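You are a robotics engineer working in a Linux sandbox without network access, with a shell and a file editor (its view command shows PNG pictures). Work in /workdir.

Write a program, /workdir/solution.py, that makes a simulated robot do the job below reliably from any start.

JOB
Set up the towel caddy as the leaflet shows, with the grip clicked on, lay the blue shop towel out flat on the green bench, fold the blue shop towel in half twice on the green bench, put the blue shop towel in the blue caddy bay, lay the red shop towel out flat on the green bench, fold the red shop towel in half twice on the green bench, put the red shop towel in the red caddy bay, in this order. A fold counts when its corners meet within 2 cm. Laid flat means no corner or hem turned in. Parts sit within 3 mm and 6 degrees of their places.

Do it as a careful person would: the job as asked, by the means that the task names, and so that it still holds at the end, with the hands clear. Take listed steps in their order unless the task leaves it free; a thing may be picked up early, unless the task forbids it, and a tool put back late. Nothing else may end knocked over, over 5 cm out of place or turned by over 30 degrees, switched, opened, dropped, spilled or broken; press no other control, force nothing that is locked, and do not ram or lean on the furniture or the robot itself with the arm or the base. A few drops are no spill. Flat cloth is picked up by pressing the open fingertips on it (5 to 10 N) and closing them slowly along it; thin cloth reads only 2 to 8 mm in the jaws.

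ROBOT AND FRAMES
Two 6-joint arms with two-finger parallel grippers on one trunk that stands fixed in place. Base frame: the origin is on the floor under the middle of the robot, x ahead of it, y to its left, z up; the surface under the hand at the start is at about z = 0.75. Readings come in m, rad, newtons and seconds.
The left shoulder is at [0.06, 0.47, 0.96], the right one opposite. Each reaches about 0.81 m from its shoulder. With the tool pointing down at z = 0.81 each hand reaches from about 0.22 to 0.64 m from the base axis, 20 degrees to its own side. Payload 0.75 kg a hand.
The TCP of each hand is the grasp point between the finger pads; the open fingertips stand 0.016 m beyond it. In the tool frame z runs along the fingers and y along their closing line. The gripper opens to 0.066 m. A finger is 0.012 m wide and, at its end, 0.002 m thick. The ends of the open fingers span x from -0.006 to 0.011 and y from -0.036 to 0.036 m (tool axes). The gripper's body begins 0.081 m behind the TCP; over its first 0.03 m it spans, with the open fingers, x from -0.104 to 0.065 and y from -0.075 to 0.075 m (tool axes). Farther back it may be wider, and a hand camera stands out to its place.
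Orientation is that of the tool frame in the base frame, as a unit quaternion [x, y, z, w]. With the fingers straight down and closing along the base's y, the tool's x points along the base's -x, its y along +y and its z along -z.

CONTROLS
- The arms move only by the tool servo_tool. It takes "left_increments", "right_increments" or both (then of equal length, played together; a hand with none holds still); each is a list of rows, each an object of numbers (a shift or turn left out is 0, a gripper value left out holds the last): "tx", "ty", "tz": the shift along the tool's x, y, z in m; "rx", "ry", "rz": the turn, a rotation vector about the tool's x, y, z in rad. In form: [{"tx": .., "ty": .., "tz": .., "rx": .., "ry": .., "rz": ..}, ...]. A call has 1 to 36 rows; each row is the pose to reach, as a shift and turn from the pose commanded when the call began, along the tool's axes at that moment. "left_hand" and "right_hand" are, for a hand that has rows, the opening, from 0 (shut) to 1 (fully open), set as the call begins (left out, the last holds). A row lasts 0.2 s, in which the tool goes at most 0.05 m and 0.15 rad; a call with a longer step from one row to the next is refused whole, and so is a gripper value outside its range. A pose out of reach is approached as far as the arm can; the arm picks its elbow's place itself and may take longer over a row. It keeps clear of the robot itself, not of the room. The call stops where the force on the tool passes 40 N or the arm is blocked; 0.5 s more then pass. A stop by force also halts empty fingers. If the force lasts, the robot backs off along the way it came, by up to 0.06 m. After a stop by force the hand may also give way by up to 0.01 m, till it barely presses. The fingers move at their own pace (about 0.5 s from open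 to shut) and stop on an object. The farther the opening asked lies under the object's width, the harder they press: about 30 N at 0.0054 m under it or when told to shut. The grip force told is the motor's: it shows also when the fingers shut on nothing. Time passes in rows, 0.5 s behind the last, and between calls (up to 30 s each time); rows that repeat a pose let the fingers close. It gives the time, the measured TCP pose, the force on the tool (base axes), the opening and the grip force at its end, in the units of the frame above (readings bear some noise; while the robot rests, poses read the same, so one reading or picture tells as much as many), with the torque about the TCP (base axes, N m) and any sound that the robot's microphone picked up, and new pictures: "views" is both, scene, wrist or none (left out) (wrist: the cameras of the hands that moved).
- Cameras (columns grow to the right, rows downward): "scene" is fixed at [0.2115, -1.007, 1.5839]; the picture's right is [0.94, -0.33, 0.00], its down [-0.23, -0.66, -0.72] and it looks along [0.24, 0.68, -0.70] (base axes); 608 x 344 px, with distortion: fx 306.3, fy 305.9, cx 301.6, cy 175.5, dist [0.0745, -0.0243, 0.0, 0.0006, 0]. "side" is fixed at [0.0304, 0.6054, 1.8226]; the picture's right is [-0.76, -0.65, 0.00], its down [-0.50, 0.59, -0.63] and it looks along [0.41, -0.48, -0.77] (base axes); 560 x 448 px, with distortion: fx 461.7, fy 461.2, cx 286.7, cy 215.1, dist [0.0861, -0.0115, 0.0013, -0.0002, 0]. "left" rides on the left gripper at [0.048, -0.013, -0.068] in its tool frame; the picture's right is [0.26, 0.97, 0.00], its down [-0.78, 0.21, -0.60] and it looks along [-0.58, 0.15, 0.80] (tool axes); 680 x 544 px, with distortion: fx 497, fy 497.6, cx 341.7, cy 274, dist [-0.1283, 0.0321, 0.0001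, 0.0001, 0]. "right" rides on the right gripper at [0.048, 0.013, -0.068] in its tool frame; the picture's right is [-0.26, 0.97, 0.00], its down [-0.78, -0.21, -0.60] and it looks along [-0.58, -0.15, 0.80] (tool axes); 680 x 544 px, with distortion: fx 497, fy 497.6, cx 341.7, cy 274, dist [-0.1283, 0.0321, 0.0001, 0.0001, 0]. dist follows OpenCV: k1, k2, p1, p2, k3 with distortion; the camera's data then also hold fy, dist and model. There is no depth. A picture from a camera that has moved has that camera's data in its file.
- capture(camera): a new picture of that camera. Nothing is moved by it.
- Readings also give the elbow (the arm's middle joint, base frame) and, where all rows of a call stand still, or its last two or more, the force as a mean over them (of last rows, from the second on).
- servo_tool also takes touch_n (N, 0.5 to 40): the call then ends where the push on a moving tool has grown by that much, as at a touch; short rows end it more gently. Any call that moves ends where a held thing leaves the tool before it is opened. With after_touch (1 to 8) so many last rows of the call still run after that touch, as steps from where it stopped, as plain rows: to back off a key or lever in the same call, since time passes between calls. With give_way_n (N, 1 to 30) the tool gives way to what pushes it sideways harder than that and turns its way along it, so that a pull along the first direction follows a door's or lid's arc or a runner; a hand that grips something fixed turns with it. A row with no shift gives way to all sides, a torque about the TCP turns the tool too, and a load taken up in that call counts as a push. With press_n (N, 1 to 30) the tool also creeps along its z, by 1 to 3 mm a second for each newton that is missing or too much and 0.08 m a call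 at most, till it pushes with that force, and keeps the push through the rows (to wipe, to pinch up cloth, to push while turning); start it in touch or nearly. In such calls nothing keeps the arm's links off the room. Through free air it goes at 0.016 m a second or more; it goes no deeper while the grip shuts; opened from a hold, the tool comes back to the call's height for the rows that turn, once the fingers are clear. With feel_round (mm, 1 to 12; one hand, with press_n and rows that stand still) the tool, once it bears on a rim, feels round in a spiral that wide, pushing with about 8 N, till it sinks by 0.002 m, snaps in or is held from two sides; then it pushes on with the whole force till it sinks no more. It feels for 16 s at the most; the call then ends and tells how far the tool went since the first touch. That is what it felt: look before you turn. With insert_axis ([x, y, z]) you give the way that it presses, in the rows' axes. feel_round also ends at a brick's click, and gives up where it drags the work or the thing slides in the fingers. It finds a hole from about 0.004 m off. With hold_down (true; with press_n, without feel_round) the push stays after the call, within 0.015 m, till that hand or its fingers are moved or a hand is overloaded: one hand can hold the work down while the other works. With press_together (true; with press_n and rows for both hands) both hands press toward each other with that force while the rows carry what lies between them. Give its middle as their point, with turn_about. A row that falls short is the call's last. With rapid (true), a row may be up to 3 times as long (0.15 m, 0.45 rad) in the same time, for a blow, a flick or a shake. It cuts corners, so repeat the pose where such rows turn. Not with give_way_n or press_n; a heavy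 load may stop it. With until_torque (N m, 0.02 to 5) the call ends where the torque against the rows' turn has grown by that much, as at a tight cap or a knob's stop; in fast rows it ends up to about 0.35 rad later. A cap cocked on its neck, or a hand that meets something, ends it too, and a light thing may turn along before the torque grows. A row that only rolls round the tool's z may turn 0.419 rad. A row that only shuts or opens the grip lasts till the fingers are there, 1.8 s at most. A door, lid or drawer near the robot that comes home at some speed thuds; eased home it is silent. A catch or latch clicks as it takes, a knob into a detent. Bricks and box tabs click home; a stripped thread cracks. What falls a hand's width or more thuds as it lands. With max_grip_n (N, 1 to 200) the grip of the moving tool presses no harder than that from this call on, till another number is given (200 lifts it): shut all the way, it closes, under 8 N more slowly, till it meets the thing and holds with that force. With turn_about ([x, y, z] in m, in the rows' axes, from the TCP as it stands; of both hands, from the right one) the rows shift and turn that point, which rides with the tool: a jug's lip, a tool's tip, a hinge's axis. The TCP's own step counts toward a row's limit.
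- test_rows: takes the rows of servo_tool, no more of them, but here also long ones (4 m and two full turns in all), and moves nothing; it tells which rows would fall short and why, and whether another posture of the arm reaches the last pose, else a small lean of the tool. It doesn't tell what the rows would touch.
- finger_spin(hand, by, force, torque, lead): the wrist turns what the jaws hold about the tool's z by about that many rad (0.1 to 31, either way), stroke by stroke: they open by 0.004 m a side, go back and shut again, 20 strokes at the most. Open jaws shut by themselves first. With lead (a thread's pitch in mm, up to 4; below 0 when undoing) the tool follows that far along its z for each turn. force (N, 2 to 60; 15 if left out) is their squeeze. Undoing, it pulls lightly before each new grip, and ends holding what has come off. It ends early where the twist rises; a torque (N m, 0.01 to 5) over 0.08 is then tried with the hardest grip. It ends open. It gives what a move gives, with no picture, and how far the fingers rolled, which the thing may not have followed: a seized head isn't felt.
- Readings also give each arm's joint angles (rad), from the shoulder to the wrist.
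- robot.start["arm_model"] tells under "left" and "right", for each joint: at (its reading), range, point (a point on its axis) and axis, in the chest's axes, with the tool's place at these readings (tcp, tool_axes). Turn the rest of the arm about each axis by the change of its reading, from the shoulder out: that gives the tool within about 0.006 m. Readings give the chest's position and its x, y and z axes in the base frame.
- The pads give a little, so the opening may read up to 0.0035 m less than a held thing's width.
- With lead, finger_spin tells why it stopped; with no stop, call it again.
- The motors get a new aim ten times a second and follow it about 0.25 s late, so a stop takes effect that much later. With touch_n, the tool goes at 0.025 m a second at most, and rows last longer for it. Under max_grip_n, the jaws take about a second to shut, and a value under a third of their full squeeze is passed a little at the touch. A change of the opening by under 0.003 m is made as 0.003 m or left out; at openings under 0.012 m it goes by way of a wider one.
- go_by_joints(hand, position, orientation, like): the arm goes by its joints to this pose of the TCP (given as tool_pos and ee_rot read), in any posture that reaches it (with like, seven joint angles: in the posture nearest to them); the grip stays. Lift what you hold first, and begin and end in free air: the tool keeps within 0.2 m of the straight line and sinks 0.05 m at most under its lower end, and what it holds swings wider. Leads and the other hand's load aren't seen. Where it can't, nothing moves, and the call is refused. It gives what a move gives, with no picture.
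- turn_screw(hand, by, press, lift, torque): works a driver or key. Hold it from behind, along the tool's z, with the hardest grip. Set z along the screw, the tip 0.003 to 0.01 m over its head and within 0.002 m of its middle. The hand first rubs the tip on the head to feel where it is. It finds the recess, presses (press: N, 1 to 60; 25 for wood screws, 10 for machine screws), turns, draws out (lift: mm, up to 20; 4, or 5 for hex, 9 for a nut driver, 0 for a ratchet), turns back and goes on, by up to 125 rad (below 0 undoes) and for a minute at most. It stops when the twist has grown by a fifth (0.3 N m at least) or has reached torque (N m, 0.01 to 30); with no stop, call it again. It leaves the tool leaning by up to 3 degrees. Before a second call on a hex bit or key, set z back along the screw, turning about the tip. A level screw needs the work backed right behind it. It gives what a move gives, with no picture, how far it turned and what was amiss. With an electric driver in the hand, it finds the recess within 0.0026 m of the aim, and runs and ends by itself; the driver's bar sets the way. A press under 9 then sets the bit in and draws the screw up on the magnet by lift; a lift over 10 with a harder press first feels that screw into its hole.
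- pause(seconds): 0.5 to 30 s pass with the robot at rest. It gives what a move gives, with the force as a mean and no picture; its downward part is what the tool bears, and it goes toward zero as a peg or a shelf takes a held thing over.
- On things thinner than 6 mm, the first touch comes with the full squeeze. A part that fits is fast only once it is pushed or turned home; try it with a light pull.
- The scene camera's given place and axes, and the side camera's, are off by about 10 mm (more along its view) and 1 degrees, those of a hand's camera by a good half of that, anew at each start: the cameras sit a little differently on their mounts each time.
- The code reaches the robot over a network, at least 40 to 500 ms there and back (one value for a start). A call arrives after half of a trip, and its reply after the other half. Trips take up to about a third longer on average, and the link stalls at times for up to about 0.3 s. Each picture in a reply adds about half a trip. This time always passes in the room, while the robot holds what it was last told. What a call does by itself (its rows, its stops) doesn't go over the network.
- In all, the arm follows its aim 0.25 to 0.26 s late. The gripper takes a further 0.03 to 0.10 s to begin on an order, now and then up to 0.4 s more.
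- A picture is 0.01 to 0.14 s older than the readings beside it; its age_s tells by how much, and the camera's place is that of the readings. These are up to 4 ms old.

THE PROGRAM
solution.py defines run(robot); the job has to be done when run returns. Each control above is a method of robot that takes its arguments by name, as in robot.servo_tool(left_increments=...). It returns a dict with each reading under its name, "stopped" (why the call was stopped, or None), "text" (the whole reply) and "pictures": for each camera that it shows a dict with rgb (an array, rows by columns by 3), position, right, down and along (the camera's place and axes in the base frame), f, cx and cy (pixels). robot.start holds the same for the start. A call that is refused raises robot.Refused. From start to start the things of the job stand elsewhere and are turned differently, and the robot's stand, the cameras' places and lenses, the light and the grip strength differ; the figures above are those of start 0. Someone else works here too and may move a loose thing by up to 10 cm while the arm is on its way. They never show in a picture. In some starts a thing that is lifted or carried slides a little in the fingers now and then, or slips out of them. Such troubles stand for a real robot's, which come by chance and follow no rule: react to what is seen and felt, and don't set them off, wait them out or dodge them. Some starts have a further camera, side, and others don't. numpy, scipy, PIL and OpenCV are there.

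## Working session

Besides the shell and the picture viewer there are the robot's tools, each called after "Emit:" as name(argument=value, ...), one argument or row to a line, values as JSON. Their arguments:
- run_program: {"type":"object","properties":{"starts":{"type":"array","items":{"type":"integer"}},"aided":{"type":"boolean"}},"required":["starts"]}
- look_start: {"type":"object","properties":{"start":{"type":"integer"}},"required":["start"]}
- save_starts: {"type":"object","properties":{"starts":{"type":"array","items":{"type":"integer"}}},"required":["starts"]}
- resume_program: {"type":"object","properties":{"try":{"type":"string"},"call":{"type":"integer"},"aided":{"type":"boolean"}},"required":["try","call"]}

Start 0 reads:
time_s: 0.0
left_tool_pos: [0.3531, 0.0294, 0.9645]
left_ee_rot: [0.001, 1.0, 0.006, -0.003]
left_contact_force: [0.0, 1.0, -0.6]
left_torque: [-0.04, -0.04, -0.04]
left_gripper_width: 0.066
left_gripper_force: 0.0
left_joint angles: [0.984, 0.663, 0.0, 0.892, 0.0, 1.6, 0.983]
left_elbow: [0.1879, 0.277, 1.16]
right_tool_pos: [0.3381, -0.2466, 1.0875]
right_ee_rot: [0.0, 1.0, -0.004, -0.003]
right_contact_force: [0.1, -0.8, -0.3]
right_torque: [-0.01, 0.01, -0.01]
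right_gripper_width: 0.066
right_gripper_force: 0.0
right_joint angles: [0.677, 0.002, 0.0, 1.477, 0.0, 1.672, 0.675]
right_elbow: [0.107, -0.4319, 1.2601]
chest position: [0.0, -0.0001, 0.9599]
chest axes: [[1.0, -0.0004, 0.0], [0.0004, 1.0, 0.0], [0.0, 0.0, 1.0]]
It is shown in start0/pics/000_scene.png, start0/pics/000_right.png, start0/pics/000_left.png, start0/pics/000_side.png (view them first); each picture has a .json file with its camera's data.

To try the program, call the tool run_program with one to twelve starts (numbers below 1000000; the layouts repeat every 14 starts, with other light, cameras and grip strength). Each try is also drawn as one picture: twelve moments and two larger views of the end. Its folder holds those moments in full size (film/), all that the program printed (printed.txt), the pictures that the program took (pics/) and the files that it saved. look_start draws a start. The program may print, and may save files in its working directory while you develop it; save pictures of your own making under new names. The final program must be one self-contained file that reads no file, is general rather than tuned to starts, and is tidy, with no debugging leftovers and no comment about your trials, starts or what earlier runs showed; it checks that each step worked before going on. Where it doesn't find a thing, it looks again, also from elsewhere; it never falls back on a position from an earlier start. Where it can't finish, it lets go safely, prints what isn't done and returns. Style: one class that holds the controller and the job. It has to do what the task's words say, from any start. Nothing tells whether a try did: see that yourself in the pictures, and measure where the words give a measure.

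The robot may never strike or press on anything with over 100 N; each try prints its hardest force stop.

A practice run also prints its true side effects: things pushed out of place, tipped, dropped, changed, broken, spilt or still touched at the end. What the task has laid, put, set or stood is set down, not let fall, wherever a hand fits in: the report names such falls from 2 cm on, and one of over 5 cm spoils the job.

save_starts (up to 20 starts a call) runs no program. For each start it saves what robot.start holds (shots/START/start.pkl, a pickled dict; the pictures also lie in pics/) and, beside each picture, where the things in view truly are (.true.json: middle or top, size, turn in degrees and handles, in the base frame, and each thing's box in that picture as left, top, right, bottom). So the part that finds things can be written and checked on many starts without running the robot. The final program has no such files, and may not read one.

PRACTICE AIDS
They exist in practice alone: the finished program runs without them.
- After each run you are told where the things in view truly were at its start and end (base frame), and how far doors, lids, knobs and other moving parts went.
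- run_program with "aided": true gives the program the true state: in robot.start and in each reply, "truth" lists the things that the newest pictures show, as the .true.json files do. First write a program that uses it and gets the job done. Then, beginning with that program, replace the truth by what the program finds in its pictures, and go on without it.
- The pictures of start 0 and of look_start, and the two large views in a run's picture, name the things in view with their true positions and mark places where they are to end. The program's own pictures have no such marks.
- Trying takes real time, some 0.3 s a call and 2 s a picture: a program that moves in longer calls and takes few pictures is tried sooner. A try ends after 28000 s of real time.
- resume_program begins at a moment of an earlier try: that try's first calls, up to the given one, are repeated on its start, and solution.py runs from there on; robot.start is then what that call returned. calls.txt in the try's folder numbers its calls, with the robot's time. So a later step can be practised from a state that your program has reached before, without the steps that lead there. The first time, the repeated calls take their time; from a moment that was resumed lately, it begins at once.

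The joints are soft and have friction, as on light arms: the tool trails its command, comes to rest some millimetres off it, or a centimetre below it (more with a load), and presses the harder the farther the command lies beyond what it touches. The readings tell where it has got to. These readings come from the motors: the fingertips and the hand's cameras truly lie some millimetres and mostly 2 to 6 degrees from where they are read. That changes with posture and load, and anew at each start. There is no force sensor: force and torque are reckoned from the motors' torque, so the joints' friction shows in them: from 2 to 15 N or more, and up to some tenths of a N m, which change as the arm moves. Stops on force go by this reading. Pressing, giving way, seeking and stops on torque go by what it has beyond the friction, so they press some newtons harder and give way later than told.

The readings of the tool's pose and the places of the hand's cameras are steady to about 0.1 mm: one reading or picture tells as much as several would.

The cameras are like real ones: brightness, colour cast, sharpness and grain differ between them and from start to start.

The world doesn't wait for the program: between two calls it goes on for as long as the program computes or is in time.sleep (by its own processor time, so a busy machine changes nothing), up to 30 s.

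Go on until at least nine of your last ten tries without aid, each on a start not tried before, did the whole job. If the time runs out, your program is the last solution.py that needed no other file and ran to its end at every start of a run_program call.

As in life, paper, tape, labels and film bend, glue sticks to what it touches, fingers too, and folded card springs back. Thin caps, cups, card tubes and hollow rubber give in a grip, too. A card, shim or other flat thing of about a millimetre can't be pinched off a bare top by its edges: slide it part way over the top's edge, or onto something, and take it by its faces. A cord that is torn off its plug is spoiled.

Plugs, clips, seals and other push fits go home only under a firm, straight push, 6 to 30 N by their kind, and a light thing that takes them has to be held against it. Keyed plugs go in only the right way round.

```bash
cd /workdir; ls -laR . | head -60; nproc; free -g; python3 -c "import cv2, scipy, numpy; print(cv2.__version__, scipy.__version__, numpy.__version__)"
```

```text
.:
total 16
drwxr-xr-x  4 agent agent 4096 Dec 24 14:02 .
drwxr-xr-x 22 root  root  4096 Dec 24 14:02 ..
drwxr-xr-x  2 agent agent 4096 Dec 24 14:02 pics
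drwxr-xr-x  3 agent agent 4096 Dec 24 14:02 start0

./pics:
total 8
drwxr-xr-x 2 agent agent 4096 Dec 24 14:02 .
drwxr-xr-x 4 agent agent 4096 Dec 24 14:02 ..

./start0:
total 12
drwxr-xr-x 3 agent agent 4096 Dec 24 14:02 .
drwxr-xr-x 4 agent agent 4096 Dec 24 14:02 ..
drwxr-xr-x 2 agent agent 4096 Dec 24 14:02 pics

./start0/pics:
total 1408
drwxr-xr-x 2 agent agent   4096 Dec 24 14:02 .
drwxr-xr-x 3 agent agent   4096 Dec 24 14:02 ..
-rw-r--r-- 1 agent agent    273 Jan  1  1970 000_left.json
-rw-r--r-- 1 agent agent 388449 Jan  1  1970 000_left.png
-rw-r--r-- 1 agent agent    277 Jan  1  1970 000_right.json
-rw-r--r-- 1 agent agent 399226 Jan  1  1970 000_right.png
-rw-r--r-- 1 agent agent    273 Jan  1  1970 000_scene.json
-rw-r--r-- 1 agent agent 322109 Jan  1  1970 000_scene.png
-rw-r--r-- 1 agent agent    278 Jan  1  1970 000_side.json
-rw-r--r-- 1 agent agent 300183 Jan  1  1970 000_side.png
2
               total        used        free      shared  buff/cache   available
Mem:               3           0           3           0           0           3
Swap:              0           0           0
4.12.0 1.16.1 2.3.5
```

View /workdir/start0/pics/000_scene.png

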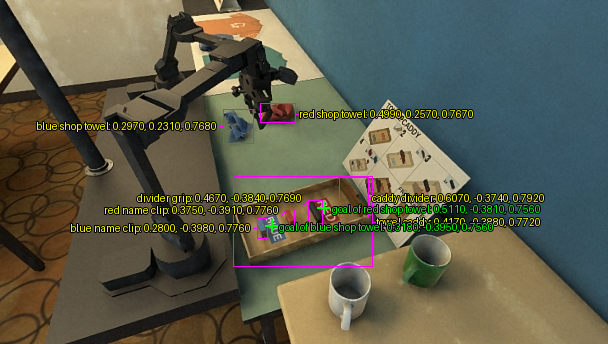

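View /workdir/start0/pics/000_side.png

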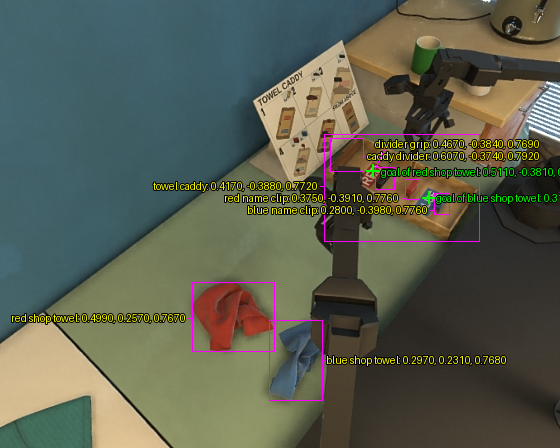

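View /workdir/start0/pics/000_left.png

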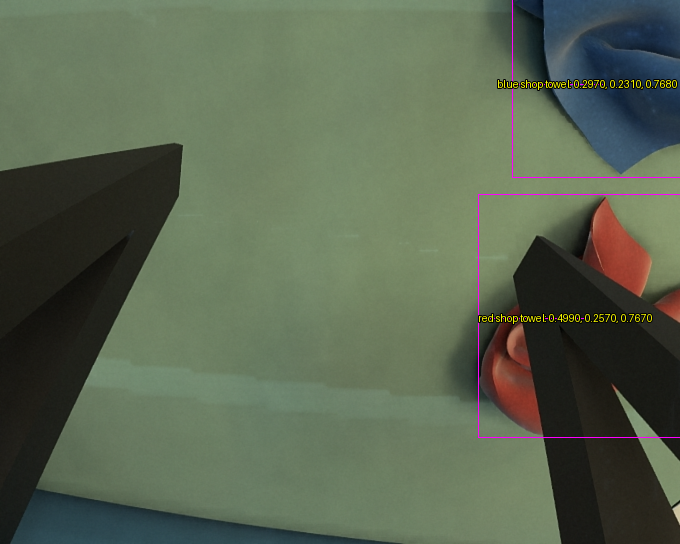

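View /workdir/start0/pics/000_right.png

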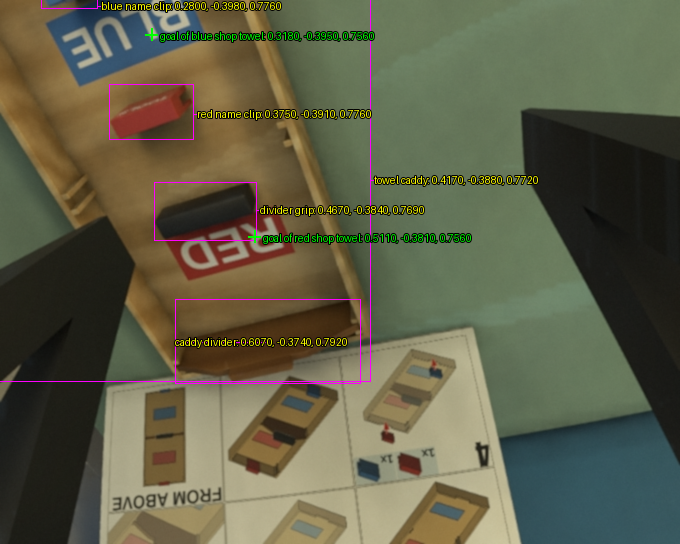

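Emit:
save_starts(
  starts=[0,1,2,3,4,5,6,7,8,9,10,11,12,13],
)

```text
shots/0: start.pkl, pics/000_scene.true.json, pics/000_right.true.json, pics/000_left.true.json, pics/000_side.true.json
shots/1: start.pkl, pics/000_scene.true.json, pics/000_right.true.json, pics/000_left.true.json, pics/000_side.true.json
shots/2: start.pkl, pics/000_scene.true.json, pics/000_right.true.json, pics/000_left.true.json, pics/000_side.true.json
shots/3: start.pkl, pics/000_scene.true.json, pics/000_right.true.json, pics/000_left.true.json, pics/000_side.true.json
shots/4: start.pkl, pics/000_scene.true.json, pics/000_right.true.json, pics/000_left.true.json, pics/000_side.true.json
shots/5: start.pkl, pics/000_scene.true.json, pics/000_right.true.json, pics/000_left.true.json, pics/000_side.true.json
shots/6: start.pkl, pics/000_scene.true.json, pics/000_right.true.json, pics/000_left.true.json, pics/000_side.true.json
shots/7: start.pkl, pics/000_scene.true.json, pics/000_right.true.json, pics/000_left.true.json, pics/000_side.true.json
shots/8: start.pkl, pics/000_scene.true.json, pics/000_right.true.json, pics/000_left.true.json, pics/000_side.true.json
shots/9: start.pkl, pics/000_scene.true.json, pics/000_right.true.json, pics/000_left.true.json, pics/000_side.true.json
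shots/10: start.pkl, pics/000_scene.true.json, pics/000_right.true.json, pics/000_left.true.json, pics/000_side.true.json
shots/11: start.pkl, pics/000_scene.true.json, pics/000_right.true.json, pics/000_left.true.json, pics/000_side.true.json
shots/12: start.pkl, pics/000_scene.true.json, pics/000_right.true.json, pics/000_left.true.json, pics/000_side.true.json
shots/13: start.pkl, pics/000_scene.true.json, pics/000_right.true.json, pics/000_left.true.json, pics/000_side.true.json
```

```bash
cd /workdir; cat start0/pics/*.json; ls -R shots | head -40
```

```text
{"position": [0.3064, 0.0163, 1.0328], "right": [-0.2542, 0.967, 0.0142], "down": [0.7813, 0.1967, 0.5924], "along": [0.57, 0.1616, -0.8055], "f": 497.0, "cx": 341.7, "cy": 274.0, "fy": 497.6, "dist": [-0.1283, 0.0321, 0.0001, 0.0001, 0], "model": "radial", "age_s": 0.024}{"position": [0.2906, -0.233, 1.1557], "right": [0.2561, 0.9666, -0.0092], "down": [0.7804, -0.2012, 0.592], "along": [0.5703, -0.1587, -0.8059], "f": 497.0, "cx": 341.7, "cy": 274.0, "fy": 497.6, "dist": [-0.1283, 0.0321, 0.0001, 0.0001, 0], "model": "radial", "age_s": 0.033}{"position": [0.2115, -1.007, 1.5839], "right": [0.9444, -0.3288, 0.0], "down": [-0.2293, -0.6586, -0.7168], "along": [0.2356, 0.6769, -0.6973], "f": 306.3, "cx": 301.6, "cy": 175.5, "fy": 305.9, "dist": [0.0745, -0.0243, 0.0, 0.0006, 0], "model": "radial", "age_s": 0.048}{"position": [0.0304, 0.6054, 1.8226], "right": [-0.7586, -0.6515, 0.0], "down": [-0.5035, 0.5863, -0.6346], "along": [0.4135, -0.4815, -0.7728], "f": 461.7, "cx": 286.7, "cy": 215.1, "fy": 461.2, "dist": [0.0861, -0.0115, 0.0013, -0.0002, 0], "model": "radial", "age_s": 0.032}shots:
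0
1
10
11
12
13
2
3
4
5
6
7
8
9

shots/0:
pics
start.pkl

shots/0/pics:
000_left.json
000_left.png
000_left.true.json
000_right.json
000_right.png
000_right.true.json
000_scene.json
000_scene.png
000_scene.true.json
000_side.json
000_side.png
000_side.true.json

shots/1:
pics
start.pkl

shots/1/pics:
000_left.json
```

```bash
cd /workdir; cat shots/0/pics/000_scene.true.json; echo; cat shots/0/pics/000_right.true.json; echo; python3 -c "
import pickle, numpy as np
d=pickle.load(open('shots/0/start.pkl','rb'))
for k,v in d.items():
    if k=='pictures':
        for c,p in v.items():
            print(c,{a:(b.shape if a=='rgb' else b) for a,b in p.items()})
    else: print(k,':',v)
"
```

```text
{"time_s": 0.0, "things": [{"name": "towel caddy", "centre": [0.417, -0.388, 0.772], "size": [0.202, 0.412, 0.045], "yaw": -86.0, "tilt": 0, "foot_top_z": [0.75, 0.795], "box": [233, 176, 372, 266]}, {"name": "caddy divider", "centre": [0.607, -0.374, 0.792], "size": [0.188, 0.008, 0.072], "yaw": -86.0, "tilt": 0, "foot_top_z": [0.756, 0.828], "box": [339, 177, 368, 217]}, {"name": "blue name clip", "centre": [0.28, -0.398, 0.776], "size": [0.05, 0.015, 0.04], "yaw": -86.0, "tilt": 0, "foot_top_z": [0.756, 0.796], "box": [257, 218, 267, 238]}, {"name": "red name clip", "centre": [0.375, -0.391, 0.776], "size": [0.05, 0.015, 0.04], "yaw": -86.0, "tilt": 0, "foot_top_z": [0.756, 0.796], "box": [285, 209, 294, 229]}, {"name": "divider grip", "centre": [0.467, -0.384, 0.769], "size": [0.084, 0.02, 0.026], "yaw": -86.0, "tilt": 0, "foot_top_z": [0.756, 0.782], "box": [308, 200, 322, 224]}, {"name": "blue shop towel", "centre": [0.297, 0.231, 0.768], "corners": [[0.311, 0.111, 0.751], [0.3, 0.345, 0.757], [0.255, 0.323, 0.759], [0.245, 0.111, 0.751]], "top_z": 0.808, "own_corners": [[0.32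, 0.31, 0.751], [0.263, 0.245, 0.751], [0.245, 0.111, 0.751], [0.38, 0.222, 0.751]], "lies_open": 0.24, "box": [223, 109, 253, 143]}, {"name": "green bench", "top": [0.52, -0.05, 0.75], "size": [1.18, 0.68], "yaw": -90.0}, {"name": "blue caddy bay", "top": [0.318, -0.395, 0.756], "size": [0.178, 0.178], "yaw": -86.0}, {"name": "red shop towel", "centre": [0.499, 0.257, 0.767], "corners": [[0.546, 0.196, 0.77], [0.596, 0.307, 0.756], [0.478, 0.359, 0.751], [0.396, 0.22, 0.752]], "top_z": 0.797, "own_corners": [[0.396, 0.22, 0.752], [0.456, 0.223, 0.751], [0.594, 0.3, 0.751], [0.478, 0.359, 0.751]], "lies_open": 0.28, "box": [260, 103, 295, 122]}, {"name": "red caddy bay", "top": [0.511, -0.381, 0.756], "size": [0.178, 0.178], "yaw": -86.0}]}
{"time_s": 0.0, "things": [{"name": "towel caddy", "centre": [0.417, -0.388, 0.772], "size": [0.202, 0.412, 0.045], "yaw": -86.0, "tilt": 0, "foot_top_z": [0.75, 0.795], "box": [-12, -18, 370, 381]}, {"name": "caddy divider", "centre": [0.607, -0.374, 0.792], "size": [0.188, 0.008, 0.072], "yaw": -86.0, "tilt": 0, "foot_top_z": [0.756, 0.828], "box": [175, 299, 360, 383]}, {"name": "blue name clip", "centre": [0.28, -0.398, 0.776], "size": [0.05, 0.015, 0.04], "yaw": -86.0, "tilt": 0, "foot_top_z": [0.756, 0.796], "box": [41, -9, 97, 8]}, {"name": "red name clip", "centre": [0.375, -0.391, 0.776], "size": [0.05, 0.015, 0.04], "yaw": -86.0, "tilt": 0, "foot_top_z": [0.756, 0.796], "box": [109, 84, 193, 139]}, {"name": "divider grip", "centre": [0.467, -0.384, 0.769], "size": [0.084, 0.02, 0.026], "yaw": -86.0, "tilt": 0, "foot_top_z": [0.756, 0.782], "box": [154, 182, 256, 240]}, {"name": "blue shop towel", "centre": [0.297, 0.231, 0.768], "corners": [[0.311, 0.111, 0.751], [0.3, 0.345, 0.757], [0.255, 0.323, 0.759], [0.245, 0.111, 0.751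]], "top_z": 0.808, "own_corners": [[0.32, 0.31, 0.751], [0.263, 0.245, 0.751], [0.245, 0.111, 0.751], [0.38, 0.222, 0.751]], "lies_open": 0.24}, {"name": "green bench", "top": [0.52, -0.05, 0.75], "size": [1.18, 0.68], "yaw": -90.0}, {"name": "blue caddy bay", "top": [0.318, -0.395, 0.756], "size": [0.178, 0.178], "yaw": -86.0}, {"name": "red shop towel", "centre": [0.499, 0.257, 0.767], "corners": [[0.546, 0.196, 0.77], [0.596, 0.307, 0.756], [0.478, 0.359, 0.751], [0.396, 0.22, 0.752]], "top_z": 0.797, "own_corners": [[0.396, 0.22, 0.752], [0.456, 0.223, 0.751], [0.594, 0.3, 0.751], [0.478, 0.359, 0.751]], "lies_open": 0.28}, {"name": "red caddy bay", "top": [0.511, -0.381, 0.756], "size": [0.178, 0.178], "yaw": -86.0}]}
stopped : None
text : time_s: 0.0
left_tool_pos: [0.3531, 0.0294, 0.9645]
left_ee_rot: [0.001, 1.0, 0.006, -0.003]
left_contact_force: [0.0, 1.0, -0.6]
left_torque: [-0.04, -0.04, -0.04]
left_gripper_width: 0.066
left_gripper_force: 0.0
left_joint angles: [0.984, 0.663, 0.0, 0.892, 0.0, 1.6, 0.983]
left_elbow: [0.1879, 0.277, 1.16]
right_tool_pos: [0.3381, -0.2466, 1.0875]
right_ee_rot: [0.0, 1.0, -0.004, -0.003]
right_contact_force: [0.1, -0.8, -0.3]
right_torque: [-0.01, 0.01, -0.01]
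right_gripper_width: 0.066
right_gripper_force: 0.0
right_joint angles: [0.677, 0.002, 0.0, 1.477, 0.0, 1.672, 0.675]
right_elbow: [0.107, -0.4319, 1.2601]
chest position: [0.0, -0.0001, 0.9599]
chest axes: [[1.0, -0.0004, 0.0], [0.0004, 1.0, 0.0], [0.0, 0.0, 1.0]]
time_s : 0.0
left_tool_pos : [0.3531, 0.0294, 0.9645]
left_ee_rot : [0.001, 1.0, 0.006, -0.003]
left_contact_force : [0.0, 1.0, -0.6]
left_torque : [-0.04, -0.04, -0.04]
left_gripper_width : 0.066
left_gripper_force : 0.0
left_joint angles : [0.984, 0.663, 0.0, 0.892, 0.0, 1.6, 0.983]
left_elbow : [0.1879, 0.277, 1.16]
right_tool_pos : [0.3381, -0.2466, 1.0875]
right_ee_rot : [0.0, 1.0, -0.004, -0.003]
right_contact_force : [0.1, -0.8, -0.3]
right_torque : [-0.01, 0.01, -0.01]
right_gripper_width : 0.066
right_gripper_force : 0.0
right_joint angles : [0.677, 0.002, 0.0, 1.477, 0.0, 1.672, 0.675]
right_elbow : [0.107, -0.4319, 1.2601]
chest position : [0.0, -0.0001, 0.9599]
chest axes : [[1.0, -0.0004, 0.0], [0.0004, 1.0, 0.0], [0.0, 0.0, 1.0]]
scene {'position': array([ 0.2115, -1.007 ,  1.5839]), 'right': array([ 0.9444, -0.3288,  0.    ]), 'down': array([-0.2293, -0.6586, -0.7168]), 'along': array([ 0.2356,  0.6769, -0.6973]), 'f': 306.3, 'cx': 301.6, 'cy': 175.5, 'fy': 305.9, 'dist': array([ 0.0745, -0.0243,  0.    ,  0.0006,  0.    ]), 'model': 'radial', 'age_s': 0.048, 'rgb': (344, 608, 3)}
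right {'position': array([ 0.2906, -0.233 ,  1.1557]), 'right': array([ 0.2561,  0.9666, -0.0092]), 'down': array([ 0.7804, -0.2012,  0.592 ]), 'along': array([ 0.5703, -0.1587, -0.8059]), 'f': 497.0, 'cx': 341.7, 'cy': 274.0, 'fy': 497.6, 'dist': array([-1.283e-01,  3.210e-02,  1.000e-04,  1.000e-04,  0.000e+00]), 'model': 'radial', 'age_s': 0.033, 'rgb': (544, 680, 3)}
left {'position': array([0.3064, 0.0163, 1.0328]), 'right': array([-0.2542,  0.967 ,  0.0142]), 'down': array([0.7813, 0.1967, 0.5924]), 'along': array([ 0.57  ,  0.1616, -0.8055]), 'f': 497.0, 'cx': 341.7, 'cy': 274.0, 'fy': 497.6, 'dist': array([-1.283e-01,  3.210e-02,  1.000e-04,  1.000e-04,  0.000e+00]), 'model': 'radial', 'age_s': 0.024, 'rgb': (544, 680, 3)}
side {'position': array([0.0304, 0.6054, 1.8226]), 'right': array([-0.7586, -0.6515,  0.    ]), 'down': array([-0.5035,  0.5863, -0.6346]), 'along': array([ 0.4135, -0.4815, -0.7728]), 'f': 461.7, 'cx': 286.7, 'cy': 215.1, 'fy': 461.2, 'dist': array([ 0.0861, -0.0115,  0.0013, -0.0002,  0.    ]), 'model': 'radial', 'age_s': 0.032, 'rgb': (448, 560, 3)}
arm_model : {'left': {'at': [0.98384, 0.66392, 0.0, 0.89169, 0.00052, 1.60082, 0.98175], 'range': [[-3.05433, 3.05433], [-1.81514, 1.22173], [0.0, 0.0], [0.03491, 3.10669], [-3.05433, 3.05433], [-1.8326, 2.19911], [-3.05433, 3.05433]], 'point': [[0.06, 0.47, -0.0481], [0.06, 0.47, 0.0], [0.06, 0.47, 0.0], [0.1884, 0.277, 0.1996], [0.2991, 0.1105, 0.2026], [0.3545, 0.0273, 0.2041], [0.3536, 0.0285, 0.0994]], 'axis': [[0.0, 0.0, -1.0], [0.8326, 0.5538, 0.0], [0.0, 0.0, 0.0], [0.8326, 0.5538, 0.0], [-0.5538, 0.8325, -0.0151], [0.8326, 0.5538, -0.0004], [0.0086, -0.0121, 0.9999]], 'slides': [False, False, False, False, False, False, False], 'tcp': [0.3529, 0.0297, 0.0044], 'tool_axes': [[-1.0, 0.0012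, 0.0078], [0.0013, 0.9999, 0.0121], [-0.0078, 0.0121, -0.9999]]}, 'right': {'at': [0.67701, 0.00244, 0.0, 1.47725, -0.00035, 1.67272, 0.67597], 'range': [[-3.05433, 3.05433], [-1.81514, 1.22173], [0.0, 0.0], [0.03491, 3.10669], [-3.05433, 3.05433], [-1.8326, 2.19911], [-3.05433, 3.05433]], 'point': [[0.06, -0.47, -0.048], [0.06, -0.47, 0.0], [0.06, -0.47, 0.0], [0.107, -0.4322, 0.2999], [0.2622, -0.3075, 0.3181], [0.3398, -0.2451, 0.3272], [0.339, -0.2458, 0.2224]], 'axis': [[0.0, 0.0, 1.0], [-0.6265, 0.7794, 0.0], [0.0, 0.0, 0.0], [-0.6265, 0.7794, 0.0], [0.7762, 0.6239, 0.0911], [-0.6265, 0.7794, -0.0003], [-0.0082, -0.007, -0.9999]], 'slides': [False, False, False, False, False, False, False], 'tcp': [0.3383, -0.2465, 0.1274], 'tool_axes': [[-1.0, -0.0002, 0.0074], [-0.0003, 1.0, -0.007], [-0.0074, -0.007, -0.9999]]}}
```

```bash
cd /workdir; mkdir -p v; cat > mont.py <<'E'
import sys, cv2, numpy as np
def mont(files, out, cols=3, scale=1.0, labels=None):
    ims=[cv2.imread(f) if isinstance(f,str) else f for f in files]
    ims=[cv2.resize(i,None,fx=scale,fy=scale,interpolation=cv2.INTER_AREA if scale<1 else cv2.INTER_CUBIC) for i in ims]
    h=max(i.shape[0] for i in ims); w=max(i.shape[1] for i in ims)
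    rows=(len(ims)+cols-1)//cols
    M=np.zeros((rows*h,cols*w,3),np.uint8)
    for k,i in enumerate(ims):
        r,c=divmod(k,cols); M[r*h:r*h+i.shape[0],c*w:c*w+i.shape[1]]=i
        lab=labels[k] if labels else (files[k][-28:] if isinstance(files[k],str) else str(k))
        cv2.putText(M,lab,(c*w+3,r*h+14),cv2.FONT_HERSHEY_SIMPLEX,0.45,(0,255,255),1)
    cv2.imwrite(out,M)
if __name__=='__main__':
    mont(sys.argv[4:],sys.argv[1],int(sys.argv[2]),float(sys.argv[3]))
E
python3 mont.py v/scenes.png 3 1 $(for i in 0 1 2 3 4 5 6 7 8 9 10 11 12 13; do echo shots/$i/pics/000_scene.png; done)
python3 - <<'E'
import json,pickle
for s in range(14):
    d=pickle.load(open(f'shots/{s}/start.pkl','rb'))
    T={}
    for c in d['pictures']:
        for t in json.load(open(f'shots/{s}/pics/000_{c}.true.json'))['things']: T[t['name']]=t
    print('---',s, list(d['pictures']), d['left_tool_pos'], d['right_tool_pos'], d['chest position'])
    for n,t in T.items():
        print('  ',n, t.get('centre',t.get('top')), t.get('size'), t.get('yaw'), t.get('own_corners',''), t.get('lies_open',''))
E
```

```text
--- 0 ['scene', 'right', 'left', 'side'] [0.3531, 0.0294, 0.9645] [0.3381, -0.2466, 1.0875] [0.0, -0.0001, 0.9599]
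   towel caddy [0.417, -0.388, 0.772] [0.202, 0.412, 0.045] -86.0  
   caddy divider [0.607, -0.374, 0.792] [0.188, 0.008, 0.072] -86.0  
   blue name clip [0.28, -0.398, 0.776] [0.05, 0.015, 0.04] -86.0  
   red name clip [0.375, -0.391, 0.776] [0.05, 0.015, 0.04] -86.0  
   divider grip [0.467, -0.384, 0.769] [0.084, 0.02, 0.026] -86.0  
   blue shop towel [0.297, 0.231, 0.768] None None [[0.32, 0.31, 0.751], [0.263, 0.245, 0.751], [0.245, 0.111, 0.751], [0.38, 0.222, 0.751]] 0.24
   green bench [0.52, -0.05, 0.75] [1.18, 0.68] -90.0  
   blue caddy bay [0.318, -0.395, 0.756] [0.178, 0.178] -86.0  
   red shop towel [0.499, 0.257, 0.767] None None [[0.396, 0.22, 0.752], [0.456, 0.223, 0.751], [0.594, 0.3, 0.751], [0.478, 0.359, 0.751]] 0.28
   red caddy bay [0.511, -0.381, 0.756] [0.178, 0.178] -86.0  
--- 1 ['scene', 'right', 'left', 'side'] [0.3439, 0.0872, 1.0227] [0.4383, -0.3196, 1.0202] [0.0001, -0.0001, 0.9601]
   towel caddy [0.417, -0.382, 0.772] [0.202, 0.412, 0.045] -82.0  
   caddy divider [0.605, -0.355, 0.792] [0.188, 0.008, 0.072] -82.0  
   blue name clip [0.28, -0.401, 0.776] [0.05, 0.015, 0.04] -82.0  
   red name clip [0.375, -0.388, 0.776] [0.05, 0.015, 0.04] -82.0  
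   divider grip [0.466, -0.375, 0.769] [0.084, 0.02, 0.026] -82.0  
   blue shop towel [0.296, 0.231, 0.768] None None [[0.32, 0.31, 0.751], [0.263, 0.245, 0.751], [0.245, 0.111, 0.751], [0.38, 0.222, 0.751]] 0.24
   green bench [0.52, -0.05, 0.75] [1.18, 0.68] -90.0  
   blue caddy bay [0.318, -0.396, 0.756] [0.178, 0.178] -82.0  
   red shop towel [0.499, 0.257, 0.767] None None [[0.396, 0.221, 0.752], [0.456, 0.223, 0.751], [0.594, 0.3, 0.751], [0.478, 0.359, 0.751]] 0.28
   red caddy bay [0.51, -0.369, 0.756] [0.178, 0.178] -82.0  
   towel caddy leaflet [0.759, -0.38, 0.883] [0.42, 0.193, 0.265] -90.0  
   mug [0.39, -0.77, 0.972] [0.116, 0.078, 0.095] -120.0  
--- 2 ['scene', 'right', 'left', 'side'] [0.2858, 0.0494, 1.0486] [0.3483, -0.2321, 1.0825] [-0.0, -0.0, 0.96]
   towel caddy [0.427, -0.388, 0.772] [0.202, 0.412, 0.045] -96.0  
   caddy divider [0.616, -0.408, 0.792] [0.188, 0.008, 0.072] -96.0  
   blue name clip [0.29, -0.374, 0.776] [0.05, 0.015, 0.04] -96.0  
   red name clip [0.385, -0.384, 0.776] [0.05, 0.015, 0.04] -96.0  
   divider grip [0.477, -0.393, 0.769] [0.084, 0.02, 0.026] -96.0  
   blue shop towel [0.297, 0.231, 0.768] None None [[0.32, 0.31, 0.751], [0.263, 0.245, 0.751], [0.245, 0.111, 0.751], [0.38, 0.222, 0.751]] 0.24
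   green bench [0.52, -0.05, 0.75] [1.18, 0.68] -90.0  
   blue caddy bay [0.328, -0.378, 0.756] [0.178, 0.178] -96.0  
   red shop towel [0.499, 0.257, 0.767] None None [[0.396, 0.22, 0.752], [0.456, 0.223, 0.751], [0.594, 0.3, 0.751], [0.478, 0.359, 0.751]] 0.28
   red caddy bay [0.52, -0.398, 0.756] [0.178, 0.178] -96.0  
--- 3 ['scene', 'right', 'left', 'side'] [0.3495, 0.0557, 0.9967] [0.3895, -0.2784, 1.0162] [-0.0001, 0.0001, 0.9602]
   towel caddy [0.408, -0.375, 0.772] [0.202, 0.412, 0.045] -91.0  
   caddy divider [0.598, -0.376, 0.792] [0.188, 0.008, 0.072] -91.0  
   blue name clip [0.27, -0.373, 0.776] [0.05, 0.015, 0.04] -91.0  
   red name clip [0.366, -0.374, 0.776] [0.05, 0.015, 0.04] -91.0  
   divider grip [0.458, -0.375, 0.769] [0.084, 0.02, 0.026] -91.0  
   blue shop towel [0.297, 0.231, 0.768] None None [[0.32, 0.31, 0.751], [0.263, 0.245, 0.751], [0.245, 0.111, 0.751], [0.38, 0.222, 0.751]] 0.24
   green bench [0.52, -0.05, 0.75] [1.18, 0.68] -90.0  
   blue caddy bay [0.308, -0.374, 0.756] [0.178, 0.178] -91.0  
   red shop towel [0.499, 0.257, 0.767] None None [[0.396, 0.22, 0.752], [0.456, 0.223, 0.751], [0.594, 0.3, 0.751], [0.478, 0.359, 0.751]] 0.28
   red caddy bay [0.502, -0.376, 0.756] [0.178, 0.178] -91.0  
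   towel caddy leaflet [0.735, -0.35, 0.883] [0.42, 0.193, 0.265] -91.0  
--- 4 ['scene', 'right', 'left', 'side'] [0.3461, 0.0758, 1.0319] [0.339, -0.2885, 1.0716] [0.0002, -0.0001, 0.96]
   towel caddy [0.429, -0.403, 0.772] [0.202, 0.412, 0.045] -94.0  
   caddy divider [0.618, -0.418, 0.792] [0.188, 0.008, 0.072] -94.0  
   blue name clip [0.291, -0.393, 0.776] [0.05, 0.015, 0.04] -94.0  
   red name clip [0.387, -0.4, 0.776] [0.05, 0.015, 0.04] -94.0  
   divider grip [0.479, -0.407, 0.769] [0.084, 0.02, 0.026] -94.0  
   blue shop towel [0.296, 0.231, 0.768] None None [[0.32, 0.31, 0.751], [0.263, 0.245, 0.751], [0.245, 0.111, 0.751], [0.38, 0.222, 0.751]] 0.24
   green bench [0.52, -0.05, 0.75] [1.18, 0.68] -90.0  
   blue caddy bay [0.329, -0.396, 0.756] [0.178, 0.178] -94.0  
   red shop towel [0.499, 0.257, 0.767] None None [[0.396, 0.221, 0.752], [0.456, 0.223, 0.751], [0.594, 0.3, 0.751], [0.478, 0.359, 0.751]] 0.28
   red caddy bay [0.523, -0.41, 0.756] [0.178, 0.178] -94.0  
--- 5 ['scene', 'right', 'left', 'side'] [0.3517, 0.0389, 0.964] [0.4385, -0.3724, 1.0475] [0.0001, -0.0001, 0.96]
   towel caddy [0.402, -0.376, 0.772] [0.202, 0.412, 0.045] -94.0  
   caddy divider [0.591, -0.388, 0.792] [0.188, 0.008, 0.072] -94.0  
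   blue name clip [0.264, -0.368, 0.776] [0.05, 0.015, 0.04] -94.0  
   red name clip [0.36, -0.374, 0.776] [0.05, 0.015, 0.04] -94.0  
   divider grip [0.452, -0.38, 0.769] [0.084, 0.02, 0.026] -94.0  
   blue shop towel [0.297, 0.231, 0.768] None None [[0.32, 0.31, 0.751], [0.263, 0.245, 0.751], [0.245, 0.111, 0.751], [0.38, 0.222, 0.751]] 0.24
   green bench [0.52, -0.05, 0.75] [1.18, 0.68] -90.0  
   blue caddy bay [0.302, -0.37, 0.756] [0.178, 0.178] -94.0  
   red shop towel [0.499, 0.257, 0.767] None None [[0.396, 0.22, 0.752], [0.456, 0.223, 0.751], [0.594, 0.3, 0.751], [0.478, 0.359, 0.751]] 0.28
   red caddy bay [0.495, -0.382, 0.756] [0.178, 0.178] -94.0  
   towel caddy leaflet [0.759, -0.38, 0.883] [0.42, 0.193, 0.265] -90.0  
   mug [0.57, -0.75, 0.972] [0.116, 0.078, 0.095] -160.0  
--- 6 ['scene', 'right', 'left', 'side'] [0.3439, 0.0839, 1.0092] [0.442, -0.3997, 1.0316] [-0.0002, -0.0001, 0.9601]
   towel caddy [0.406, -0.4, 0.772] [0.202, 0.412, 0.045] -89.0  
   caddy divider [0.596, -0.398, 0.792] [0.188, 0.008, 0.072] -89.0  
   blue name clip [0.268, -0.401, 0.776] [0.05, 0.015, 0.04] -89.0  
   red name clip [0.364, -0.4, 0.776] [0.05, 0.015, 0.04] -89.0  
   divider grip [0.456, -0.399, 0.769] [0.084, 0.02, 0.026] -89.0  
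   blue shop towel [0.297, 0.231, 0.768] None None [[0.32, 0.31, 0.751], [0.263, 0.245, 0.751], [0.245, 0.111, 0.751], [0.38, 0.222, 0.751]] 0.24
   green bench [0.52, -0.05, 0.75] [1.18, 0.68] -90.0  
   blue caddy bay [0.306, -0.401, 0.756] [0.178, 0.178] -89.0  
   red shop towel [0.499, 0.257, 0.767] None None [[0.396, 0.22, 0.752], [0.456, 0.223, 0.751], [0.594, 0.3, 0.751], [0.478, 0.359, 0.751]] 0.28
   red caddy bay [0.5, -0.399, 0.756] [0.178, 0.178] -89.0  
   towel caddy leaflet [0.739, -0.416, 0.883] [0.42, 0.193, 0.265] -91.0  
   mug [0.57, -0.75, 0.972] [0.116, 0.078, 0.095] -160.0  
--- 7 ['scene', 'right', 'left', 'side'] [0.3446, 0.0802, 0.9965] [0.3858, -0.3261, 1.0569] [0.0003, -0.0, 0.96]
   towel caddy [0.423, -0.407, 0.772] [0.202, 0.412, 0.045] -100.0  
   caddy divider [0.61, -0.44, 0.792] [0.188, 0.008, 0.072] -100.0  
   blue name clip [0.287, -0.384, 0.776] [0.05, 0.015, 0.04] -100.0  
   red name clip [0.381, -0.4, 0.776] [0.05, 0.015, 0.04] -100.0  
   divider grip [0.472, -0.416, 0.769] [0.084, 0.02, 0.026] -100.0  
   blue shop towel [0.296, 0.231, 0.768] None None [[0.32, 0.31, 0.751], [0.263, 0.245, 0.751], [0.245, 0.111, 0.751], [0.38, 0.222, 0.751]] 0.24
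   green bench [0.52, -0.05, 0.75] [1.18, 0.68] -90.0  
   blue caddy bay [0.324, -0.391, 0.756] [0.178, 0.178] -100.0  
   red shop towel [0.499, 0.257, 0.767] None None [[0.396, 0.221, 0.752], [0.456, 0.223, 0.751], [0.594, 0.3, 0.751], [0.478, 0.359, 0.751]] 0.28
   red caddy bay [0.515, -0.423, 0.756] [0.178, 0.178] -100.0  
   towel caddy leaflet [0.759, -0.38, 0.883] [0.42, 0.193, 0.265] -90.0  
   mug [0.39, -0.77, 0.972] [0.116, 0.078, 0.095] -120.0  
--- 8 ['scene', 'right', 'left', 'side'] [0.3528, 0.0257, 0.9636] [0.383, -0.3364, 1.0113] [0.0001, 0.0002, 0.9602]
   towel caddy [0.422, -0.39, 0.772] [0.202, 0.412, 0.045] -95.0  
   caddy divider [0.611, -0.407, 0.792] [0.188, 0.008, 0.072] -95.0  
   blue name clip [0.285, -0.377, 0.776] [0.05, 0.015, 0.04] -95.0  
   red name clip [0.38, -0.386, 0.776] [0.05, 0.015, 0.04] -95.0  
   divider grip [0.472, -0.394, 0.769] [0.084, 0.02, 0.026] -95.0  
   blue shop towel [0.296, 0.231, 0.768] None None [[0.32, 0.31, 0.751], [0.263, 0.245, 0.751], [0.245, 0.111, 0.751], [0.38, 0.222, 0.751]] 0.24
   green bench [0.52, -0.05, 0.75] [1.18, 0.68] -90.0  
   blue caddy bay [0.323, -0.381, 0.756] [0.178, 0.178] -95.0  
   red shop towel [0.499, 0.257, 0.767] None None [[0.396, 0.221, 0.752], [0.456, 0.223, 0.751], [0.594, 0.3, 0.751], [0.478, 0.359, 0.751]] 0.28
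   red caddy bay [0.516, -0.398, 0.756] [0.178, 0.178] -95.0  
   towel caddy leaflet [0.759, -0.38, 0.883] [0.42, 0.193, 0.265] -90.0  
   mug [0.39, -0.77, 0.972] [0.116, 0.078, 0.095] -120.0  
--- 9 ['scene', 'right', 'left', 'side'] [0.3508, 0.0495, 1.0064] [0.341, -0.2429, 1.0788] [-0.0001, -0.0, 0.9599]
   towel caddy [0.417, -0.402, 0.772] [0.202, 0.412, 0.045] -100.0  
   caddy divider [0.604, -0.435, 0.792] [0.188, 0.008, 0.072] -100.0  
   blue name clip [0.281, -0.378, 0.776] [0.05, 0.015, 0.04] -100.0  
   red name clip [0.375, -0.395, 0.776] [0.05, 0.015, 0.04] -100.0  
   divider grip [0.466, -0.411, 0.769] [0.084, 0.02, 0.026] -100.0  
   blue shop towel [0.297, 0.231, 0.768] None None [[0.32, 0.31, 0.751], [0.263, 0.245, 0.751], [0.245, 0.111, 0.751], [0.38, 0.222, 0.751]] 0.24
   green bench [0.52, -0.05, 0.75] [1.18, 0.68] -90.0  
   blue caddy bay [0.318, -0.385, 0.756] [0.178, 0.178] -100.0  
   red shop towel [0.499, 0.257, 0.767] None None [[0.396, 0.22, 0.752], [0.456, 0.223, 0.751], [0.594, 0.3, 0.751], [0.478, 0.359, 0.751]] 0.28
   red caddy bay [0.509, -0.418, 0.756] [0.178, 0.178] -100.0  
--- 10 ['scene', 'right', 'left', 'side'] [0.345, 0.0778, 0.965] [0.4383, -0.3567, 0.9945] [-0.0, 0.0002, 0.9602]
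   towel caddy [0.415, -0.405, 0.772] [0.202, 0.412, 0.045] -103.0  
   caddy divider [0.599, -0.45, 0.792] [0.188, 0.008, 0.072] -103.0  
   blue name clip [0.28, -0.373, 0.776] [0.05, 0.015, 0.04] -103.0  
   red name clip [0.374, -0.395, 0.776] [0.05, 0.015, 0.04] -103.0  
   divider grip [0.463, -0.417, 0.769] [0.084, 0.02, 0.026] -103.0  
   blue shop towel [0.296, 0.231, 0.768] None None [[0.32, 0.31, 0.751], [0.263, 0.245, 0.751], [0.245, 0.111, 0.751], [0.38, 0.222, 0.751]] 0.24
   green bench [0.52, -0.05, 0.75] [1.18, 0.68] -90.0  
   blue caddy bay [0.317, -0.382, 0.756] [0.178, 0.178] -103.0  
   red shop towel [0.499, 0.257, 0.767] None None [[0.396, 0.221, 0.752], [0.456, 0.223, 0.751], [0.594, 0.3, 0.751], [0.478, 0.359, 0.751]] 0.28
   red caddy bay [0.506, -0.427, 0.756] [0.178, 0.178] -103.0  
   towel caddy leaflet [0.759, -0.38, 0.883] [0.42, 0.193, 0.265] -90.0  
   mug [0.57, -0.75, 0.972] [0.116, 0.078, 0.095] -160.0  
--- 11 ['scene', 'right', 'left', 'side'] [0.3529, 0.0244, 0.9645] [0.3623, -0.3154, 0.993] [-0.0, 0.0001, 0.9599]
   towel caddy [0.396, -0.402, 0.772] [0.202, 0.412, 0.045] -87.0  
   caddy divider [0.586, -0.394, 0.792] [0.188, 0.008, 0.072] -87.0  
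   blue name clip [0.258, -0.408, 0.776] [0.05, 0.015, 0.04] -87.0  
   red name clip [0.354, -0.404, 0.776] [0.05, 0.015, 0.04] -87.0  
   divider grip [0.446, -0.4, 0.769] [0.084, 0.02, 0.026] -87.0  
   blue shop towel [0.297, 0.231, 0.768] None None [[0.32, 0.31, 0.751], [0.263, 0.245, 0.751], [0.245, 0.111, 0.751], [0.38, 0.222, 0.751]] 0.24
   green bench [0.52, -0.05, 0.75] [1.18, 0.68] -90.0  
   blue caddy bay [0.296, -0.406, 0.756] [0.178, 0.178] -87.0  
   red shop towel [0.499, 0.257, 0.767] None None [[0.396, 0.22, 0.752], [0.456, 0.223, 0.751], [0.594, 0.3, 0.751], [0.478, 0.359, 0.751]] 0.28
   red caddy bay [0.49, -0.398, 0.756] [0.178, 0.178] -87.0  
   towel caddy leaflet [0.745, -0.37, 0.883] [0.42, 0.193, 0.265] -87.0  
--- 12 ['scene', 'right', 'left', 'side'] [0.283, 0.0642, 1.0605] [0.4197, -0.3135, 0.9909] [0.0, 0.0001, 0.9599]
   towel caddy [0.406, -0.404, 0.772] [0.202, 0.412, 0.045] -95.0  
   caddy divider [0.595, -0.419, 0.792] [0.188, 0.008, 0.072] -95.0  
   blue name clip [0.268, -0.393, 0.776] [0.05, 0.015, 0.04] -95.0  
   red name clip [0.364, -0.401, 0.776] [0.05, 0.015, 0.04] -95.0  
   divider grip [0.456, -0.408, 0.769] [0.084, 0.02, 0.026] -95.0  
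   blue shop towel [0.297, 0.231, 0.768] None None [[0.32, 0.31, 0.751], [0.263, 0.245, 0.751], [0.245, 0.111, 0.751], [0.38, 0.222, 0.751]] 0.24
   green bench [0.52, -0.05, 0.75] [1.18, 0.68] -90.0  
   blue caddy bay [0.306, -0.396, 0.756] [0.178, 0.178] -95.0  
   red shop towel [0.499, 0.257, 0.767] None None [[0.396, 0.22, 0.752], [0.456, 0.223, 0.751], [0.594, 0.3, 0.751], [0.478, 0.359, 0.751]] 0.28
   red caddy bay [0.499, -0.412, 0.756] [0.178, 0.178] -95.0  
   towel caddy leaflet [0.754, -0.357, 0.883] [0.42, 0.193, 0.265] -91.0  
   mug [0.39, -0.77, 0.972] [0.116, 0.078, 0.095] -120.0  
--- 13 ['scene', 'right', 'left', 'side'] [0.3503, 0.0507, 0.965] [0.3458, -0.2353, 1.0293] [-0.0, -0.0, 0.9601]
   towel caddy [0.405, -0.379, 0.772] [0.202, 0.412, 0.045] -97.0  
   caddy divider [0.594, -0.402, 0.792] [0.188, 0.008, 0.072] -97.0  
   blue name clip [0.268, -0.363, 0.776] [0.05, 0.015, 0.04] -97.0  
   red name clip [0.364, -0.374, 0.776] [0.05, 0.015, 0.04] -97.0  
   divider grip [0.455, -0.385, 0.769] [0.084, 0.02, 0.026] -97.0  
   blue shop towel [0.296, 0.231, 0.768] None None [[0.32, 0.31, 0.751], [0.263, 0.245, 0.751], [0.245, 0.111, 0.751], [0.38, 0.222, 0.751]] 0.24
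   green bench [0.52, -0.05, 0.75] [1.18, 0.68] -90.0  
   blue caddy bay [0.306, -0.367, 0.756] [0.178, 0.178] -97.0  
   red shop towel [0.499, 0.257, 0.767] None None [[0.396, 0.221, 0.752], [0.456, 0.223, 0.751], [0.594, 0.3, 0.751], [0.478, 0.359, 0.751]] 0.28
   red caddy bay [0.499, -0.391, 0.756] [0.178, 0.178] -97.0  
```

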